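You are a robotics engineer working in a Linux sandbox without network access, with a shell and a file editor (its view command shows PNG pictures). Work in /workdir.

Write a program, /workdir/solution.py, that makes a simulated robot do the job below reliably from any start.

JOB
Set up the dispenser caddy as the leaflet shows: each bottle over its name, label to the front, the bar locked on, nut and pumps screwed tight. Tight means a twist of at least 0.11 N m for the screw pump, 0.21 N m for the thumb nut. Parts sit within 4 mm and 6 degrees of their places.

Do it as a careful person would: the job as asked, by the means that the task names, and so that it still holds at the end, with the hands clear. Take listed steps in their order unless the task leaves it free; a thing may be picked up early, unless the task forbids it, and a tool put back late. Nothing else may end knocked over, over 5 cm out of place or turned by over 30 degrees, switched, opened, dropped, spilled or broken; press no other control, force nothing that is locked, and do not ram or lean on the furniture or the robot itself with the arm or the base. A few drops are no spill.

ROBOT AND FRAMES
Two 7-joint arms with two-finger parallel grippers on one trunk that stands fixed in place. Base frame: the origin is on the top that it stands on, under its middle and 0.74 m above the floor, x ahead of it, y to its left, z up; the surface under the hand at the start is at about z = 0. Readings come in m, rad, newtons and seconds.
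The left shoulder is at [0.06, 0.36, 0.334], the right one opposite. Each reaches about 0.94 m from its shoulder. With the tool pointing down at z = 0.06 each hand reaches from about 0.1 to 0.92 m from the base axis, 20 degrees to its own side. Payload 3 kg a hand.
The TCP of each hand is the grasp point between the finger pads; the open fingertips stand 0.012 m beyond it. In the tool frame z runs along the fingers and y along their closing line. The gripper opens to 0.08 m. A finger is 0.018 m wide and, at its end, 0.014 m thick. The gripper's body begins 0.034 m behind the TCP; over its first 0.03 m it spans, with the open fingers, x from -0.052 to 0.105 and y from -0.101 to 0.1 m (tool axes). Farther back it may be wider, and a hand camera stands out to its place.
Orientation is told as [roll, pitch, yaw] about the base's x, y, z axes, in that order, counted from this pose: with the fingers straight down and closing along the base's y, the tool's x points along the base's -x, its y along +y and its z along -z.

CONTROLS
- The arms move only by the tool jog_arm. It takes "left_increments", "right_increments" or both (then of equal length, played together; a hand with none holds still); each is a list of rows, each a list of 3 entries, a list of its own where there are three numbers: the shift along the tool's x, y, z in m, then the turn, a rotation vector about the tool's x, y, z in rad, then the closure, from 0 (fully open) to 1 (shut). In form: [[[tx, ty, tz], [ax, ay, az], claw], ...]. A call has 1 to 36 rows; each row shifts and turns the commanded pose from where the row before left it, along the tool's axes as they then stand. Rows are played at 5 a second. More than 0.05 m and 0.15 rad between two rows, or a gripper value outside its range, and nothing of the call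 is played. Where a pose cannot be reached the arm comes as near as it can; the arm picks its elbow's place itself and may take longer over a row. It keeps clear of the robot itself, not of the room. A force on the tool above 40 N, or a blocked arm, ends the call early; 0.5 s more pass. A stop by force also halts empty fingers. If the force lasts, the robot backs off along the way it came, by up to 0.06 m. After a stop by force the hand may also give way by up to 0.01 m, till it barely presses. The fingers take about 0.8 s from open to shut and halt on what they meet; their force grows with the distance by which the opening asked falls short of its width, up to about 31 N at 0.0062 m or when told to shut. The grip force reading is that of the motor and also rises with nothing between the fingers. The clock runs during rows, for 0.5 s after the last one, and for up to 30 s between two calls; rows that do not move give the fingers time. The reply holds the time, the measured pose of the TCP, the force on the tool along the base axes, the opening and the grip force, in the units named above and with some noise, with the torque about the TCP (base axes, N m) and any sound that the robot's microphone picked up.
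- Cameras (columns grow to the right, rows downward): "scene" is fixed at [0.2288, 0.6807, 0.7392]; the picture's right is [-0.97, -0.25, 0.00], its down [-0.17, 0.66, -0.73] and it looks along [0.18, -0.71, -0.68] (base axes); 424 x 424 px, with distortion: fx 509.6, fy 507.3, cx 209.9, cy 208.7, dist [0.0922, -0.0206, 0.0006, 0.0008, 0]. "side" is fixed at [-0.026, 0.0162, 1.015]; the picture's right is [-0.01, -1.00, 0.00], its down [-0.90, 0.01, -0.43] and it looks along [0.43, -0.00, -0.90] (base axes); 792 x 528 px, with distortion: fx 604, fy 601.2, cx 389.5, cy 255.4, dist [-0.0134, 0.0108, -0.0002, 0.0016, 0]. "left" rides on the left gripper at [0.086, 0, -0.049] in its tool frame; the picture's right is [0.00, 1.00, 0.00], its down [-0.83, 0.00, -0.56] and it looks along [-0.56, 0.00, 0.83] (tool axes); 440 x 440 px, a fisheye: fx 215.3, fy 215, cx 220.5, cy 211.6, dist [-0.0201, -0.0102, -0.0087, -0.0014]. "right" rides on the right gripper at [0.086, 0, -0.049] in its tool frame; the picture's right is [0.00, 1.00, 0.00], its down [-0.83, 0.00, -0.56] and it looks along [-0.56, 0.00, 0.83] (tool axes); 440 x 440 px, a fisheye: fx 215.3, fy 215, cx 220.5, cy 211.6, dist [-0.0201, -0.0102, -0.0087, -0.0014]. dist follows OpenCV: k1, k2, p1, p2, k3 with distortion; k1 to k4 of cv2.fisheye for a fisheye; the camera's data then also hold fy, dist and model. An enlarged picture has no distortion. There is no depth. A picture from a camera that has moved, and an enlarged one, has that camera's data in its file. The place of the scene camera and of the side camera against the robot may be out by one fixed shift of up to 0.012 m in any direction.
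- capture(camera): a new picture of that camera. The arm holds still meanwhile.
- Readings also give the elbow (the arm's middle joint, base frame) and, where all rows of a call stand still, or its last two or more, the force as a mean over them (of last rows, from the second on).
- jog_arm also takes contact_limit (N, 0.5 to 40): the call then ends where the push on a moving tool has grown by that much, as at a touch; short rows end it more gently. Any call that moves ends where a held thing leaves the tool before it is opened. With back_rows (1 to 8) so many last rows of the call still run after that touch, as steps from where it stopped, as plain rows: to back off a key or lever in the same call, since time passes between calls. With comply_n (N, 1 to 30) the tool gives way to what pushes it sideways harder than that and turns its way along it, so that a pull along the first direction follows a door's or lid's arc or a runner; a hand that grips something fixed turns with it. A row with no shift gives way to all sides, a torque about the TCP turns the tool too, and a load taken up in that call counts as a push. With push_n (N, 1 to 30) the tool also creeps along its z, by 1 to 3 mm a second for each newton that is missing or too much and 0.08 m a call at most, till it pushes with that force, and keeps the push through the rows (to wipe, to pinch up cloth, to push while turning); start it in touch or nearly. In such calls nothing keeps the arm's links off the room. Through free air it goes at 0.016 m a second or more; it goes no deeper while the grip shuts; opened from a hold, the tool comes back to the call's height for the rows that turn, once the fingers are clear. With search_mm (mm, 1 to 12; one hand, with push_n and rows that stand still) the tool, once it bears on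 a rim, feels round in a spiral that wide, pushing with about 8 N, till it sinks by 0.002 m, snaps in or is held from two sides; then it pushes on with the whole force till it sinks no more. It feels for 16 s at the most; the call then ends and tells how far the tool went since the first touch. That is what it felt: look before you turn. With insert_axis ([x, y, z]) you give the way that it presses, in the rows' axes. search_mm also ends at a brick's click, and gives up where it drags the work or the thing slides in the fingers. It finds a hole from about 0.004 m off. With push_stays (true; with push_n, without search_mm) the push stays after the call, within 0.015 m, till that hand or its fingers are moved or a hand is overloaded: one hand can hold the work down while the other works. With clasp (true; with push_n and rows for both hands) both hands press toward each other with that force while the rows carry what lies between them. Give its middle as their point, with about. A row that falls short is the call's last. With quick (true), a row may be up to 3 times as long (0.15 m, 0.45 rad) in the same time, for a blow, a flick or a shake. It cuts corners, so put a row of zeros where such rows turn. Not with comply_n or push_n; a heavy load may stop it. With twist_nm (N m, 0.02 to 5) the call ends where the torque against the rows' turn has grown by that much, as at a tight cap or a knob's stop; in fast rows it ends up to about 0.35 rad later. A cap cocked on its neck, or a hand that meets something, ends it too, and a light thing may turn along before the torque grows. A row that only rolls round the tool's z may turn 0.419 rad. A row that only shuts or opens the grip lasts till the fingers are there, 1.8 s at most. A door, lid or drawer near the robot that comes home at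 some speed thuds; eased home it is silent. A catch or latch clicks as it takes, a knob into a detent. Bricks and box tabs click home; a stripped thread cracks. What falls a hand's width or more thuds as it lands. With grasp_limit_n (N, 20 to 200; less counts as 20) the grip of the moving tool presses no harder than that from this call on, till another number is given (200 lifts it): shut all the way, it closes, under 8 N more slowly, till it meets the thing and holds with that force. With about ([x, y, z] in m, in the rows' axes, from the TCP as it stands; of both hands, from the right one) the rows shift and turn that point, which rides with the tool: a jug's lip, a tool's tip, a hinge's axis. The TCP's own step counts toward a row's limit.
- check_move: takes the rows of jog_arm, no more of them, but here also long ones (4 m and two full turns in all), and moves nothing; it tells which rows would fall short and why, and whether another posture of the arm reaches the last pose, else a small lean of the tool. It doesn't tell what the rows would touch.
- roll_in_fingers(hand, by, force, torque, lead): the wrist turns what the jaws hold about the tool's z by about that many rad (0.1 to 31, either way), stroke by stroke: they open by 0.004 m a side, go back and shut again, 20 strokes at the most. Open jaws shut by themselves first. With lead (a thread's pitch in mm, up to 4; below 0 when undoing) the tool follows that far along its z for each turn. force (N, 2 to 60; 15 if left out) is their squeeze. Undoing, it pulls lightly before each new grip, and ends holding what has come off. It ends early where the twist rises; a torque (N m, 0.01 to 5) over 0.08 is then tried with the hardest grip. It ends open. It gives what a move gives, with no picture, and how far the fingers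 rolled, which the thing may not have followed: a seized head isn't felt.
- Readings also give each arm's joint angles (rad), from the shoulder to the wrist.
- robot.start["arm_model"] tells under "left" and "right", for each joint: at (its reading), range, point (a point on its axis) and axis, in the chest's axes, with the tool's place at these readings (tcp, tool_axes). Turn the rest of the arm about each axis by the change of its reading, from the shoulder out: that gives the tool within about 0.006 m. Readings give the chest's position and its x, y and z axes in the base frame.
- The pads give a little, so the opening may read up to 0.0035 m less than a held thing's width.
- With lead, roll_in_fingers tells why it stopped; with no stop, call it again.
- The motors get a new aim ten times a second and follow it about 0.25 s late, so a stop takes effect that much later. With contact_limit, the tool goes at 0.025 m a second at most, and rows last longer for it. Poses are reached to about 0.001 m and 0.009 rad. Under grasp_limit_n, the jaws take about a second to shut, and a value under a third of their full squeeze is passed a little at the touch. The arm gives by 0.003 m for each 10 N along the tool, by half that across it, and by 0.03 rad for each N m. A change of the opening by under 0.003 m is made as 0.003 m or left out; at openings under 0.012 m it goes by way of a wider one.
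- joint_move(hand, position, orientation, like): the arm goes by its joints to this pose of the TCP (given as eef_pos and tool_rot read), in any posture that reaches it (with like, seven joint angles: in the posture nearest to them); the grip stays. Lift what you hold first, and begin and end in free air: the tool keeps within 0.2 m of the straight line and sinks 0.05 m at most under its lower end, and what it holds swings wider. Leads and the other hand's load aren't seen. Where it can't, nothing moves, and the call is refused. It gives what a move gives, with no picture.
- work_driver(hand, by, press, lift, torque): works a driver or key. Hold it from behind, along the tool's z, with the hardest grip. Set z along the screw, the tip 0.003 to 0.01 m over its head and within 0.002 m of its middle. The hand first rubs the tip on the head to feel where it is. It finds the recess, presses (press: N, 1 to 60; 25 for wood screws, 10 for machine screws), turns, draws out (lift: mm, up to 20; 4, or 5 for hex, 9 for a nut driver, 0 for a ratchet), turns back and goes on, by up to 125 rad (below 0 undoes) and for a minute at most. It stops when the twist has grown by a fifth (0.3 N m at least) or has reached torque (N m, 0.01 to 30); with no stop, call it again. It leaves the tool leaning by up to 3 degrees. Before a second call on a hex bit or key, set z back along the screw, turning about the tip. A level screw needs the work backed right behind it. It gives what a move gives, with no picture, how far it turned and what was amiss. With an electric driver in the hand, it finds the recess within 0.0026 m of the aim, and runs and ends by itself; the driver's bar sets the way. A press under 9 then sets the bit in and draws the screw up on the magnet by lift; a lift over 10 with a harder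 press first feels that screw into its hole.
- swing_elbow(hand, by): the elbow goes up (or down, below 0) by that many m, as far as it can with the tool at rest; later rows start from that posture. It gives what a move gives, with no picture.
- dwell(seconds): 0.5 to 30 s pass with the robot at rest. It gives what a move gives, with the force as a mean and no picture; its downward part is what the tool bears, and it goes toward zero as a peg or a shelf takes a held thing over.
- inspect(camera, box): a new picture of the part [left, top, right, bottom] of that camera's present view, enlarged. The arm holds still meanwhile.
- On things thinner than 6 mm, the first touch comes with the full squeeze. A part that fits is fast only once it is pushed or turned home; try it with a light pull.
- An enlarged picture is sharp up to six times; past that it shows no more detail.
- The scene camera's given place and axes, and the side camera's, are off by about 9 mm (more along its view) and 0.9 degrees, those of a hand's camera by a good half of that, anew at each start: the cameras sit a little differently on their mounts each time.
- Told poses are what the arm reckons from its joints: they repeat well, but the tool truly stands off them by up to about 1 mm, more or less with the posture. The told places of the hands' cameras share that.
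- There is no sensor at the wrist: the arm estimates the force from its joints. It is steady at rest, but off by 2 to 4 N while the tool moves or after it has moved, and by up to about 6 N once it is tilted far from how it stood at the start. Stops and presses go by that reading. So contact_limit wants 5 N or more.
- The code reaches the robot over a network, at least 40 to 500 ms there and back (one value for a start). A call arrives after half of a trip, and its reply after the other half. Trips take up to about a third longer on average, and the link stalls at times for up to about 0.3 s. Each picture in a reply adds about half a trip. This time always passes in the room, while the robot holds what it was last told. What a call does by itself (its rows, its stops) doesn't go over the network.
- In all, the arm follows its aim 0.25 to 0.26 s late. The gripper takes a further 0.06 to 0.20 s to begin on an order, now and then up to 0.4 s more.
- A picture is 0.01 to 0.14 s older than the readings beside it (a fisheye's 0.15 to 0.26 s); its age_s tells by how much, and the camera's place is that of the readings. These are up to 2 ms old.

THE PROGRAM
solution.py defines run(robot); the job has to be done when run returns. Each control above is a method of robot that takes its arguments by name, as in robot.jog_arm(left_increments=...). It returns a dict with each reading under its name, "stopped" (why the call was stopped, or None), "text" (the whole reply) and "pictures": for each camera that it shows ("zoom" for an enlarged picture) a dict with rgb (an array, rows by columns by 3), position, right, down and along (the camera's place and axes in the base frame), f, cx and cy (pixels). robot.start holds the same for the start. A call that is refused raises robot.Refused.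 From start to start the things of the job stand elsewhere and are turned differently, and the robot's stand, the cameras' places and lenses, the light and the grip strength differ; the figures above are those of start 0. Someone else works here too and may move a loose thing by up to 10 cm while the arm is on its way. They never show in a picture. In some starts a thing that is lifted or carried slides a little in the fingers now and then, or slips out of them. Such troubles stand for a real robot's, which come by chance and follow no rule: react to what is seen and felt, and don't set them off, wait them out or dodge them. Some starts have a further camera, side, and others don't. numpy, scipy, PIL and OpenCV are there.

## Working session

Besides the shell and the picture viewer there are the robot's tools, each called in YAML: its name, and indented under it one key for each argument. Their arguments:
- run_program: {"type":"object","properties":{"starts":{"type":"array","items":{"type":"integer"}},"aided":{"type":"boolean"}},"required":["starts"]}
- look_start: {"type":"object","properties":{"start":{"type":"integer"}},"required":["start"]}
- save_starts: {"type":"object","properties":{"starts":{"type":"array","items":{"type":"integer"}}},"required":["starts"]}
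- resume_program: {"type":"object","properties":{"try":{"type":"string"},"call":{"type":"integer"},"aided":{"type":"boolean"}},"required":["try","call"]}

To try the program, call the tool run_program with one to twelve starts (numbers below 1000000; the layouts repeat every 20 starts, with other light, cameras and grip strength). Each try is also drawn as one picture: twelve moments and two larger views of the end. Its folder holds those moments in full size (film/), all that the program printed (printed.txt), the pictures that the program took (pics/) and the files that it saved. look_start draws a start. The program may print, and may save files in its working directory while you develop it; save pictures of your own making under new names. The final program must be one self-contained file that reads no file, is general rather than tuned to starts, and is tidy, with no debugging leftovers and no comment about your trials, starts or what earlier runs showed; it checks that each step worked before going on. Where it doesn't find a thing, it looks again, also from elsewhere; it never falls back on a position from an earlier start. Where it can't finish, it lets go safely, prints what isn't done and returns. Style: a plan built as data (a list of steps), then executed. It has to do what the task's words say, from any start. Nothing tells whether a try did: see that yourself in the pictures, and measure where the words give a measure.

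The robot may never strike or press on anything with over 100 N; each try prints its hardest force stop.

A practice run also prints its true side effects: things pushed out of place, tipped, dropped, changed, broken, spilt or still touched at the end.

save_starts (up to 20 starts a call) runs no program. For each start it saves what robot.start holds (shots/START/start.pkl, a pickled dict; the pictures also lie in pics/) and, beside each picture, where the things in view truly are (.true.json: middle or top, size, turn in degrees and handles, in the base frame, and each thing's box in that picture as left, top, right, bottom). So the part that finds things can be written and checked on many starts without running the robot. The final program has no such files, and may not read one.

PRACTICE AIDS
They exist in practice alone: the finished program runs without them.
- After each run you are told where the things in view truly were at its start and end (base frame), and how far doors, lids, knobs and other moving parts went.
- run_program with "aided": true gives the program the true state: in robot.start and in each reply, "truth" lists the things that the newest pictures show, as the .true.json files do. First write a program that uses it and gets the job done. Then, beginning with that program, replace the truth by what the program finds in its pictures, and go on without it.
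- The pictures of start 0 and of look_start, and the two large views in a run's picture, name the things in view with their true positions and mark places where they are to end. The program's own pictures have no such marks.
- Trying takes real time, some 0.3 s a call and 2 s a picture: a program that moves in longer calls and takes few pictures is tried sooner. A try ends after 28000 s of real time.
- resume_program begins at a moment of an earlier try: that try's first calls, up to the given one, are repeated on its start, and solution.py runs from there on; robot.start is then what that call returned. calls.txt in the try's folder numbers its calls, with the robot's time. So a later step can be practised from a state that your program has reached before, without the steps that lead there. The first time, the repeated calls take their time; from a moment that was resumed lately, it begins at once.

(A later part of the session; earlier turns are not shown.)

```bash
cd /workdir && wc -l src/*.py
```

```text
  277 src/a_geom.py
  169 src/b_models.py
  305 src/c_vision.py
  221 src/d_find.py
  352 src/e_arm.py
  140 src/f_plan.py
  559 src/g_job.py
 2023 total
```

```bash
cd /workdir && cat src/g_job.py
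```

```text
# ----------------------------------------------------------------- the job

SURVEY = [('left', 0.42), ('left', 0.13), ('right', -0.38), ('right', -0.12)]
NOOKS = [(0.15, 0.15), (0.15, -0.15), (0.5, -0.4), (0.5, 0.45), (0.15, 0.6), (0.2, -0.52)]
NUDGES = [0 * Z] + [radius * compass(angle + 150 * radius) for radius in (0.0018, 0.0035) for angle in angles(6)]
SLIDES = [(0.001, 0.008, 0.04), (0.003, 0.08, 0.12), (0.007, 0.25, 0.12)]    # shift, pitch and roll in the fingers
LAGS = np.arange(-0.15, 1.1, 0.15)     # how far a pump may stay behind the fingers that turn it
NUT_TORQUE = 0.35
COLLAR_TURN = 12.6


class Job:
    def __init__(self, robot):
        self.rig = Rig(robot)
        self.arms, self.busy = list(self.rig.arms.values()), None
        self.leaflet, self.rest = Item(leaflet_shape(), name='leaflet', twins=[spin(HALF * Z)]), Thing(rest_shape())
        self.caddy = Item(caddy_shape(), name='caddy', twins=[spin(HALF * Z)])
        self.stand = Item(stand_shape(), name='pump stand')
        self.bottles = {name: make_bottle(name, colour) for name, colour in zip(POCKETS, ('brown', 'green', 'white'))}
        self.bar, self.nut, self.pumps = make_bar(), make_nut(), [make_pump() for _ in POCKETS]
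        self.items = [self.leaflet, self.caddy, self.stand, *self.bottles.values(), self.bar, *self.pumps, self.nut]
        self.scene = Scene(robot_body() + self.items + [self.rest])
        for name, x in POCKETS.items():
            self.bottles[name].goals = [Place(frame((x, 0, POCKET_FLOOR)), self.caddy, (0.13, 0.026))]
        self.bar.goals = [Place(frame((BAR_MIDDLE, 0, POST_TOP)), self.caddy, (0.05, 0.032), aside=0.06)]
        self.nut.goals = [Place(standing((POST, 0, NUT_LOOSE), yaw), self.caddy, (0.04, 0.016), 0.0025,
                                thread=NUT_LOOSE - BAR_TOP) for yaw in angles(4)]
        self.necks = {name: Place(standing((x, 0, COLLAR_LOOSE), 0.04), self.caddy, (TUBE + 0.03, 0.018), 0.0025,
                                  thread=COLLAR_LOOSE - COLLAR_TIGHT) for name, x in POCKETS.items()}
        self.holes = [Place(standing((x, 0, STAND_TOP), yaw), self.stand, (TUBE + 0.025, TUBE + 0.008), 0.04)
                      for x in STAND_HOLES for yaw in angles(12)]
        self.fitted = {}    # the parts that are in their places for good, with their poses on the caddy
        self.threads = {}   # for each pump on a neck: the yaw at which it was set on, and how far it is turned in

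    def fit_in(self, part, offset):
        """From now on a part is one with the caddy."""
        self.caddy.shape, self.fitted[part] = self.caddy.shape.joined(part.shape, offset), offset
        for group in (self.items, self.scene.members, self.pumps):
            if part in group:
                group.remove(part)

    # moving about

    def travel(self, arm, goal):
        """Move a hand: directly, or else by way of its parking place."""
        room = Room(self.scene.without(arm.held))
        for stops in ([goal], [PARKING[arm.side], goal]):
            routes = [arm.route(a, b, room, arm.opening, arm.load) for a, b in zip([arm.pose] + stops, stops)]
            if all(routes):
                for route in routes:
                    arm.travel(route)
                return
        raise Trouble(f'there is no clear way for the {arm.side} arm')

    def park(self, arm):
        if separation(arm.pose, PARKING[arm.side])[0] > 0.02:
            self.travel(arm, PARKING[arm.side])

    def use(self, arm):
        """Clear the way for one arm."""
        self.busy = arm
        self.park(arm.other)

    # looking

    def seats(self, item):
        """The poses that a part has in the places made for it, with their play."""
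        if item in self.pumps and self.stand.pose is not None:
            yield [hole.pose for hole in self.holes], RESTING
        if self.caddy.pose is None:
            return
        if item in self.pumps:
            yield [neck.pose @ standing(-0.002 * Z, yaw) for neck in self.necks.values() for yaw in angles(8)], THREADED
        elif item is self.nut:
            yield [self.caddy.pose @ frame((POST, 0, z)) for z in (NUT_LOOSE, BAR_TOP)], THREADED
        elif item.goals:
            yield [item.goals[0].pose], SEATED

    def find(self, item, views, former):
        hints, known = list(self.seats(item)), [] if former is None else [former]
        if known:
            near = [([pose for pose in poses if separation(pose, former)[0] < 0.012], play) for poses, play in hints]
            hints = near + [(known, RESTING)] + hints
        fit = locate(item, hints, views, self.scene.without(item))
        if fit.fair or fit.good:
            item.pose = min((fit.pose @ turn for turn in item.same),
                            key=lambda pose: 9 * tilt_of(pose) + sum(separation(pose, old)[1] for old in known))
            if item is self.bar and abs(item.pose[2, 3] - REST_TOP) < 0.004:
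                self.rest.pose = item.pose @ frame((0.005, 0, -REST_TOP))

    def confirm(self, item, views, slack):
        """Whether views bear out an item's pose, or at least don't speak against it; it follows them beyond a slack."""
        evidence = evidence_on(item, views, self.scene)
        fit = evidence.follow(item.pose, [0.3 * RESTING, RESTING])
        if fit.present and item.drift(fit.pose) > slack:
            item.pose = fit.pose
        return fit.present or evidence.rate(item.pose).support > -0.1

    def take_stock(self, views, items, slack, anew=None):
        """Check some items against views, and look anew for those that are not where they were."""
        doubtful = {item: item.pose for item in items
                    if item is anew or item.pose is None or not self.confirm(item, views, slack)}
        for item in doubtful:
            item.pose = None
        for item, former in doubtful.items():
            self.find(item, views, former)

    def overview(self):
        views = []
        for side, y in SURVEY:
            arm = self.rig.arms[side]
            self.use(arm)
            self.travel(arm, frame((0.4, y, 0.36), rotation(0.5 * Y) @ DOWN))
            arm.open()
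            views.append(arm.look())
        return views

    def look_round(self, item, views, arms):
        """A close view of an item from a side that the views so far leave out."""
        points, outward = marks_on(item)
        others, room = self.scene.without(item).things, Room(self.scene)

        @lru_cache(None)
        def sight(eye):
            clear = unhidden(np.array(eye), points, others)
            return clear, clear & (np.sum(unit(eye - points) * outward, 1) > 0.37)

        fresh = ~np.any([sight(tuple(view.eye))[1] for view in views] + [np.zeros(len(points), bool)], 0)
        options = [(cost + arm.strain(pose) + (2 if views else 0.4) * (arm is not self.busy) - 2 * sight(eye)[0].mean()
                    - 8 * (sight(eye)[1] & fresh).mean() + sum(np.linalg.norm(eye - v.eye) < 0.1 for v in views), arm, pose)
                   for cost, eye, pose in viewpoints(item.middle) for arm in arms if not arm.held]
        for cost, arm, pose in sorted(options, key=lambda option: option[0]):
            if cost < np.inf and pose[2, 3] > 0.16 and room.clearance(arm, [pose], FULL_OPENING) > 0.025:
                self.use(arm)
                route = arm.route(arm.pose, pose, room, FULL_OPENING)
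                if route and arm.reaches(pose):
                    arm.travel(route)
                    arm.open()
                    return arm.look(item.corners)
        raise Trouble(f'there is no way to look at the {item.name}')

    def views_of(self, item, count, arms):
        views = []
        for _ in range(count):
            views.append(self.look_round(item, views, arms))
        return views

    def search(self, item):
        """Look for a missing item behind other things and in the corners of the table."""
        hides = [thing.middle for thing in (self.caddy, self.stand) if thing.pose is not None]
        for spot in hides + [np.r_[nook, 0.03] for nook in NOOKS]:
            nook = Item(Shape([box(0.1, 0.1, 0.03)]), frame(spot), 'table')
            self.find(item, self.views_of(nook, 2, self.arms), None)
            if item.pose is not None:
                return
        raise Trouble(f'the {item.name} is nowhere to be seen')

    def examine(self, item):
        """Place an item and its neighbours from close by, and find the label of a bottle."""
        if item.pose is None:
            self.search(item)
        views = []
        for _ in range(6):
            views.append(self.look_round(item, views, self.arms))
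            if len(views) > 1:
                centre = item.middle
                near = [other for other in self.items if other.pose is None
                        or other.shape.distance(apply(inverse(other.pose), [centre])) < 0.1]
                self.take_stock(views, near, 0.001, item)
                if item.pose is None or self.caddy.pose is None:
                    raise Trouble(f'the {item.name} or the caddy is not where it was')
                if np.linalg.norm(item.middle - centre) > 0.025:
                    views = []
                elif item.sides != 4 or read_label(item, views, self.scene.without(item)) or len(views) > 3:
                    return
        raise Trouble(f'the {item.name} cannot be made out')

    def refit(self, item, view, plays, slack=0.0, leeway=0.012):
        """Bring an item's pose up to date with one more view."""
        fit = evidence_on(item, [view], self.scene).follow(item.pose, plays)
        if not fit.present or np.linalg.norm(fit.pose[:3, 3] - item.pose[:3, 3]) > leeway:
            raise Trouble(f'the {item.name} is not where it was')
        if item.drift(fit.pose) > slack:
            item.pose = fit.pose

    def watch(self, part, view):
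        """Bring the caddy and a screw part on it up to date with one more view; returns the part's pose on it."""
        offset = inverse(self.caddy.pose) @ part.pose
        self.refit(self.caddy, view, [0.3 * RESTING, RESTING])
        part.pose = self.caddy.pose @ standing(np.r_[part.goals[0].offset[:2, 3], offset[2, 3]], heading(offset[:3, 0]))
        evidence, play = evidence_on(part, [view], self.scene), THREADED * (1, 1, 0.6, 1, 1, 0.4)
        if not part.shape.turned:
            lag = max(LAGS, key=lambda lag: evidence.sharpen(part.pose @ spin(lag * Z), play).outline - 0.02 * abs(lag))
            part.pose = part.pose @ spin(lag * Z)
        self.refit(part, view, [play, THREADED * (1.5, 1.5, 1, 1, 1, 0.4)])
        part.pose = part.goals[0].threaded(part.pose)
        return inverse(self.caddy.pose) @ part.pose

    # taking and putting

    def places_for(self, part):
        """A part's goals; then where it can be put down to be gripped afresh: first upright, then lying."""
        yield part.goals
        room = Room(self.scene.without(part))
        spots = [standing(spot, yaw) for spot in free_spots(room) for yaw in angles(8)]
        upright = [Place(spot) for spot in spots]
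        if part in self.pumps:
            upright = [hole for hole in self.holes if self.stand.pose is not None
                       and room.gap(Thing(part.shape, shifted(hole.pose, 0.005 * Z))) > -0.001]
        elif part is self.bar and self.rest.pose is not None:
            upright += [Place(self.rest.pose @ standing(REST_TOP * Z, yaw)) for yaw in angles(2)]
        final = [(arm.strain(goal.pose @ grasp), arm, grasp, goal) for goal in part.goals for arm in self.arms
                 for (_, grasp), *_ in holds_on(part, goal.pose) if grasp[2, 2] < -0.8]
        final = [(cost + cramp(hand_fits(arm, goal.pose @ grasp, part.opening(grasp), room)), arm, grasp)
                 for cost, arm, grasp, goal in sorted(final, key=lambda option: option[0])[:40]]
        yield rated_places(part, upright, final, room)
        flat = [Place(spot @ rest @ same) for spot in spots for rest in part.rests for same in part.same
                if abs(rest[2, 2]) < 0.5]
        slanted = [(0, arm, frame(part.spots[0], rotation(side * Z) @ rotation(lean * Y) @ DOWN))
                   for arm in self.arms for side in angles(part.sides) for lean in (-TURN / 8, TURN / 8)]
        yield rated_places(part, flat, slanted, room)

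    def plan_pick(self, part, fineness=1):
        """Arm, grasp and way out for taking a part so that it can go to the best kind of place."""
        room, rest = Room(self.scene), Room(self.scene.without(part))
        holds, ways = holds_on(part, part.pose, fineness), list(itertools.islice(ways_out(part, rest), 5))
        starts = [(arm.strain(hand) + 0.2 * (arm is not self.busy) + 2 * part.tried(arm, hand), arm, i)
                  for arm in self.arms for i, hand in enumerate(part.pose @ group[0][1] for group in holds)]

        @lru_cache(None)
        def leaving(arm, i, k):
            grasp = holds[i][k][1]
            hand = part.pose @ grasp
            cost = cramp(hand_fits(arm, hand, part.opening(grasp), room))
            for way in ways if cost < np.inf and arm.posture(hand) is not None else ():
                poses = along_path([shifted(hand, offset) for offset in [0 * Z] + way], 0.012, 1)
                if rest.clearance(arm, poses, part.width(grasp)) > SNUG:
                    return cost, way
            return np.inf, None

        @lru_cache(None)
        def in_reach(arm, i, k):
            grasp = holds[i][k][1]
            return arm.route(PARKING[arm.side], backed(part.pose @ grasp), room, part.opening(grasp)) is not None

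        def variants(cost, arm, i, place):
            for k, (extra, grasp) in enumerate(holds[i]):
                tight, way = leaving(arm, i, k)
                if way:
                    tight += cramp(hand_fits(arm, place.pose @ grasp, part.opening(grasp), rest))
                    yield cost + extra + tight, arm, i, k, way, place
                    if tight == 0:
                        return

        for places in self.places_for(part):
            options = [(cost + arm.strain(place.pose @ holds[i][0][1]) + place.cost, arm, i, place)
                       for cost, arm, i in starts if cost < np.inf for place in places]
            options = (option for option in cheapest_first(options, variants) if in_reach(*option[1:4]))
            for _, arm, i, k, way, place in itertools.islice(options, 40):
                grasp = holds[i][k][1]
                lifted = shifted(part.pose @ grasp, way[-1])
                if way_to_place(arm, part, grasp, lifted, place, rest):
                    self.use(arm)
                    if arm.reaches(part.pose @ grasp, lifted, place.pose @ grasp):
                        return arm, grasp, way
        if fineness == 1:
            return self.plan_pick(part, 3)
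        raise Trouble(f'there is no way to take the {part.name} and put it down')

    def approach(self, arm, part, grasp):
        """Go to where the hand stands ready to take a part; returns its view from there."""
        arm.grip(part.opening(grasp))
        self.travel(arm, backed(part.pose @ grasp))
        return arm.look(part.corners)

    def take_aim(self, arm, place, anchor_in_view, slack=0.0):
        """See how the held part sits in the fingers and where its place is."""
        part, plays = arm.held, []
        view = arm.look(np.vstack([part.corners, apply(place.pose, part.spots[:1])]))
        for shift, pitch, roll in SLIDES:
            plays.append(freedom((shift, min(shift, 0.0015), shift), (0.007, pitch, 0.007), arm.pose[:3, :3]))
            if part.sides > 4 and part.width(arm.grasp) != part.length:
                plays[-1][3:, 5] = roll * part.pose[:3, 2]
        self.refit(part, view, plays, slack, 0.04)
        arm.grasp = inverse(part.pose) @ arm.pose
        if place.anchor and anchor_in_view:
            self.refit(place.anchor, view, [0.3 * RESTING, RESTING], slack)

    def set_down(self, arm, place):
        """Lower the held part from the entrance of a place until it sits there; returns whether it does."""
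        part, room = arm.held, Room(self.scene.without(arm.held))

        def hand(offset):
            return shifted(place.pose, offset) @ arm.grasp

        for stage, height in enumerate(place.stops[1:] + place.stops[-1:]):
            self.take_aim(arm, place, stage == 0 or not place.aside)
            if hand_fits(arm, hand(0 * Z), part.opening(arm.grasp), room) < SNUG / 2:
                return False
            level = hand((part.pose[2, 3] - place.pose[2, 3]) * Z)
            arm.go([level, level, hand(height * Z)], SLOW, contact_limit=10)
        for nudge in NUDGES if place.anchor else NUDGES[:1]:
            above = hand(nudge + place.stops[-1] * Z)
            arm.go([above], SLOW)
            arm.trim(above)
            arm.move([hand(nudge - 0.003 * Z)], GENTLE, contact_limit=7)
            if part.pose[2, 3] < place.pose[2, 3] + place.slack:
                return True
            arm.go([shifted(arm.pose, (above[2, 3] - arm.pose[2, 3]) * Z)], SLOW)
            self.take_aim(arm, place, not place.aside, 0.002)
        return False

    def deliver(self, arm):
        """Put the held part into the best kind of place that will have it."""
        part, failed = arm.held, []
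        while len(failed) < 3:
            room = Room(self.scene.without(part))
            places = (place for level in self.places_for(part)
                      for place in sorted(level, key=lambda place: arm.strain(place.pose @ arm.grasp) + place.cost)
                      if arm.strain(place.pose @ arm.grasp) < np.inf
                      and all(separation(place.pose, other.pose)[0] > 0.001 for other in failed))
            routes = ((place, way_to_place(arm, part, arm.grasp, arm.pose, place, room)) for place in places)
            place, route = next(((place, route) for place, route in routes
                                 if route and arm.reaches(place.pose @ arm.grasp)), (None, None))
            if not place:
                break
            arm.travel(route)
            if self.set_down(arm, place):
                return arm.let_go()
            arm.go([shifted(arm.pose, (place.stops[0] + place.pose[2, 3] - part.pose[2, 3]) * Z)], SLOW)
            failed.append(place)
        raise Trouble(f'the {part.name} cannot be put down')

    def bring(self, choose):
        """Move a part until it is seen to sit in one of its goals; returns it."""
        for _ in range(7):
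            part = choose()
            self.examine(part)
            if part is not choose():
                continue
            if any(goal.holds(part) for goal in part.goals):
                return part
            arm, grasp, way_out = self.plan_pick(part)
            part.tries.append((arm, part.pose @ grasp))
            self.refit(part, self.approach(arm, part, grasp), [0.3 * RESTING, RESTING])
            arm.take(part, grasp)
            arm.go([shifted(arm.pose, offset) for offset in way_out], SLOW, contact_limit=14)
            self.deliver(arm)
        raise Trouble(f'the {part.name} does not stay in its place')

    # screwing

    def plan_stroke(self, part, sides, angle):
        """Arm, grasp and sweep for turning a screw part in by up to an angle, from one of some sides with costs."""
        room = Room(self.scene.without(part))
        part.pose = part.goals[0].threaded(part.pose)
        for sweep in (angle, 0.7 * angle, 0.4 * angle):
            options = []
            for arm, (side, cost) in itertools.product(self.arms, sides.items()):
                grasp = frame(part.spots[0], rotation(side * Z) @ DOWN)
                poses = [part.pose @ grasp @ spin(share * sweep * Z) for share in np.linspace(0, 1, 12)]
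                options.append((cost + max(map(arm.strain, poses)) + 0.5 * (arm is not self.busy), arm, grasp, poses))
            for cost, arm, grasp, poses in sorted(options, key=lambda option: option[0]):
                if cost < np.inf and room.clearance(arm, poses, part.opening(grasp)) > SNUG:
                    self.use(arm)
                    route = arm.route(arm.pose, backed(poses[0]), Room(self.scene), part.opening(grasp))
                    if route and arm.reaches(poses[0], poses[-1]):
                        return arm, grasp, sweep
        raise Trouble(f'there is no room to turn the {part.name}')

    def pump_for(self, name):
        """The pump on a bottle, or else the handiest of those that are on none."""
        def order(pump):
            if pump.pose is None:
                return 1, 9
            on = [other for other, neck in self.necks.items() if separation(neck.pose, pump.pose)[0] < 0.015]
            if on:
                return 0 if name in on else 2, 0
            return 1, round(tilt_of(pump.pose)) + 0.01 * self.pumps.index(pump)
        pump = min(self.pumps, key=order)
        pump.goals = [self.necks[name]]
        return pump

    # the steps

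    def get_bearings(self):
        for arm in self.arms:
            arm.go([shifted(arm.pose, max(0.43 - arm.pose[2, 3], 0) * Z)])
        views = self.overview()
        self.scene.find_sides(views)
        self.take_stock(views, [self.leaflet, self.caddy, self.stand, *self.bottles.values()], 0)
        if self.caddy.pose is None or self.leaflet.pose is None:
            raise Trouble('the caddy or the leaflet is not in sight')
        self.scene.back = max(thing.corners[:, 0].max() for thing in (self.caddy, self.leaflet))
        for arm in self.arms[::-1]:
            close = self.views_of(self.caddy, 5, [arm])
            if calibrate(arm.camera, self.caddy, close, Scene(robot_body() + [self.leaflet])) > 0.002:
                raise Trouble(f'the views of the {arm.side} camera do not agree')
        self.scene.find_sides(views)
        self.take_stock(views, [item for item in self.items if item is not self.caddy], 0)

    def seat(self, part):
        self.fit_in(self.bring(lambda: part), part.goals[0].offset)

    def seat_bottle(self, name):
        self.seat(self.bottles[name])

    def seat_bar(self):
        self.seat(self.bar)

    def screw_nut(self):
        """Turn the nut down until light fingers slip on it; then the hardest grip has to meet the torque twice in a row."""
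        nut, stops = self.bring(lambda: self.nut), []
        arm, grasp, sweep = self.plan_stroke(nut, dict.fromkeys(angles(12), 0), 3.0)
        self.watch(nut, self.approach(arm, nut, grasp))
        seat = nut.pose

        def regrip(height, force):
            arm.loosen()
            nut.pose = shifted(seat, (max(height, BAR_TOP) - seat[2, 3]) * Z)
            arm.go([nut.pose @ grasp])
            arm.trim(nut.pose @ grasp)
            arm.shut_on(nut, grasp, force)

        arm.take(nut, grasp, LIGHTEST)
        for height in np.arange(seat[2, 3], BAR_TOP - 0.002, -sweep * NUT_PITCH / TURN):
            if height < seat[2, 3]:
                regrip(height, LIGHTEST)
            if arm.turn(sweep, NUT_PITCH):
                raise Trouble('the arm was stopped at the nut')
        while len(stops) < 5 and stops[-2:] != [True, True]:
            regrip(BAR_TOP, HARDEST)
            stops.append('torque' in (arm.turn(0.6, 0, GENTLE, twist_nm=NUT_TORQUE) or ''))
        arm.let_go()
        if self.watch(nut, arm.look(nut.corners))[2, 3] > BAR_TOP + 0.0025 or not all(stops[-2:]):
            raise Trouble('the nut is not tight on the bar')
        self.fit_in(nut, frame((POST, 0, BAR_TOP)))

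    def screw_pump(self, name):
        """Turn a pump in, stroke by stroke, until it is down and stays behind in the fingers."""
        pump, lags = self.bring(lambda: self.pump_for(name)), 0
        yaw = heading((inverse(self.caddy.pose) @ pump.pose)[:3, 0])
        first, turned = self.threads.get(name, (yaw, 0.0))
        turned += wrap(first - yaw - turned)
        for _ in range(14):
            angle = 0.6 if lags else np.clip(COLLAR_TURN + 0.5 - turned, 0.6, HALF)
            arm, grasp, sweep = self.plan_stroke(pump, {-QUARTER: 0, QUARTER: 0.4}, angle)
            self.threads[name] = first, turned + sweep / 2
            self.watch(pump, self.approach(arm, pump, grasp))
            arm.take(pump, grasp, LIGHTEST)
            if arm.turn(sweep, COLLAR_PITCH):
                raise Trouble('the arm was stopped at the pump')
            arm.let_go()
            offset = self.watch(pump, arm.look(pump.corners))
            lag = wrap(turned + sweep - first + heading(offset[:3, 0]))
            turned, lags = turned + sweep - lag, lags + 1 if lag > 0.25 else 0
            self.threads[name] = first, turned
            if lags + (turned > COLLAR_TURN - 0.3) > 1 and offset[2, 3] < COLLAR_TIGHT + 0.0025:
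                return self.fit_in(pump, standing((POCKETS[name], 0, COLLAR_TIGHT), heading(offset[:3, 0])))
        raise Trouble(f'the pump of the {name} does not come tight')

    def check_all(self):
        """See that every part still sits in its place, and take the hands away."""
        views = self.views_of(self.caddy, 2, self.arms)
        self.take_stock(views, [self.caddy], 0)
        if self.caddy.pose is None:
            raise Trouble('the caddy is not where it was')
        for part, offset in self.fitted.items():
            part.pose = self.caddy.pose @ offset
        apart = replace(self.scene, members=[*self.scene.without(self.caddy).members, *self.fitted,
                                             Thing(caddy_shape(), self.caddy.pose)])
        for part in self.fitted:
            if evidence_on(part, views, apart).rate(part.pose).match < 0.5:
                raise Trouble(f'the {part.name} is not seen in its place')
        for arm in self.arms:
            self.park(arm)

    # after trouble

    def stand_back(self):
        """Take the hands out of what they were doing; they keep a loose part."""
        for arm in self.arms:
            part = arm.held
            if part and not any(goal.holds(part) for goal in part.goals):
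                arm.move([shifted(arm.pose, max(0.15 - lowest(part.shape, part.pose), 0) * Z)], SLOW, contact_limit=14)
            elif not part and arm.closure == 1 and arm.opening > 0.003:
                arm.abandon()
            elif arm.pose[2, 3] < 0.16:
                arm.let_go()

    def recover(self):
        """See where everything is now, and put down what is held."""
        self.stand_back()
        self.take_stock(self.overview(), [item for item in self.items if all(item is not arm.held for arm in self.arms)], 0.004)
        if self.caddy.pose is None:
            self.search(self.caddy)
        self.empty_hands()

    def empty_hands(self):
        for arm in self.arms:
            if arm.held:
                self.use(arm)
                self.deliver(arm)

    def leave(self):
        """End with empty hands that are clear of everything."""
        for action in (self.stand_back, self.empty_hands, *[arm.abandon for arm in self.arms if arm.held],
                       *[partial(self.park, arm) for arm in self.arms]):
            try:
                action()
            except Trouble as trouble:
                print('trouble:', trouble)


@dataclass
class Step:
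    """What to do, and for which bottles; among these the order is free."""
    task: str
    action: object
    names: tuple = ((),)


EACH_BOTTLE = [(name,) for name in POCKETS]
PLAN = [
    Step('find the things on the table', Job.get_bearings),
    Step('stand the {} over its name, label to the front', Job.seat_bottle, EACH_BOTTLE),
    Step('lay the bar over the necks and the stud', Job.seat_bar),
    Step('screw the nut tight', Job.screw_nut),
    Step('screw a pump tight on the {}', Job.screw_pump, EACH_BOTTLE),
    Step('check the finished caddy', Job.check_all),
]
ATTEMPTS = 5


def carry_out(job, step):
    """Do a step, with fresh attempts after trouble; returns the tasks that are left undone."""
    waiting, troubled = list(step.names), False
    for _ in range(ATTEMPTS + 2 * len(waiting)):
        try:
            if troubled and step is not PLAN[0]:
                job.recover()
            step.action(job, *waiting[0])
            print('done:', step.task.format(*waiting.pop(0)))
            troubled = False
        except Trouble as trouble:
            print('trouble:', trouble)
            waiting, troubled = waiting[1:] + waiting[:1], True
        if not waiting:
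            break
    return [step.task.format(*names) for names in waiting]


def run(robot):
    job, undone = Job(robot), []
    for step in PLAN:
        undone += [step.task.format(*names) for names in step.names] if undone else carry_out(job, step)
    job.leave()
    for task in undone:
        print('NOT DONE:', task)
```

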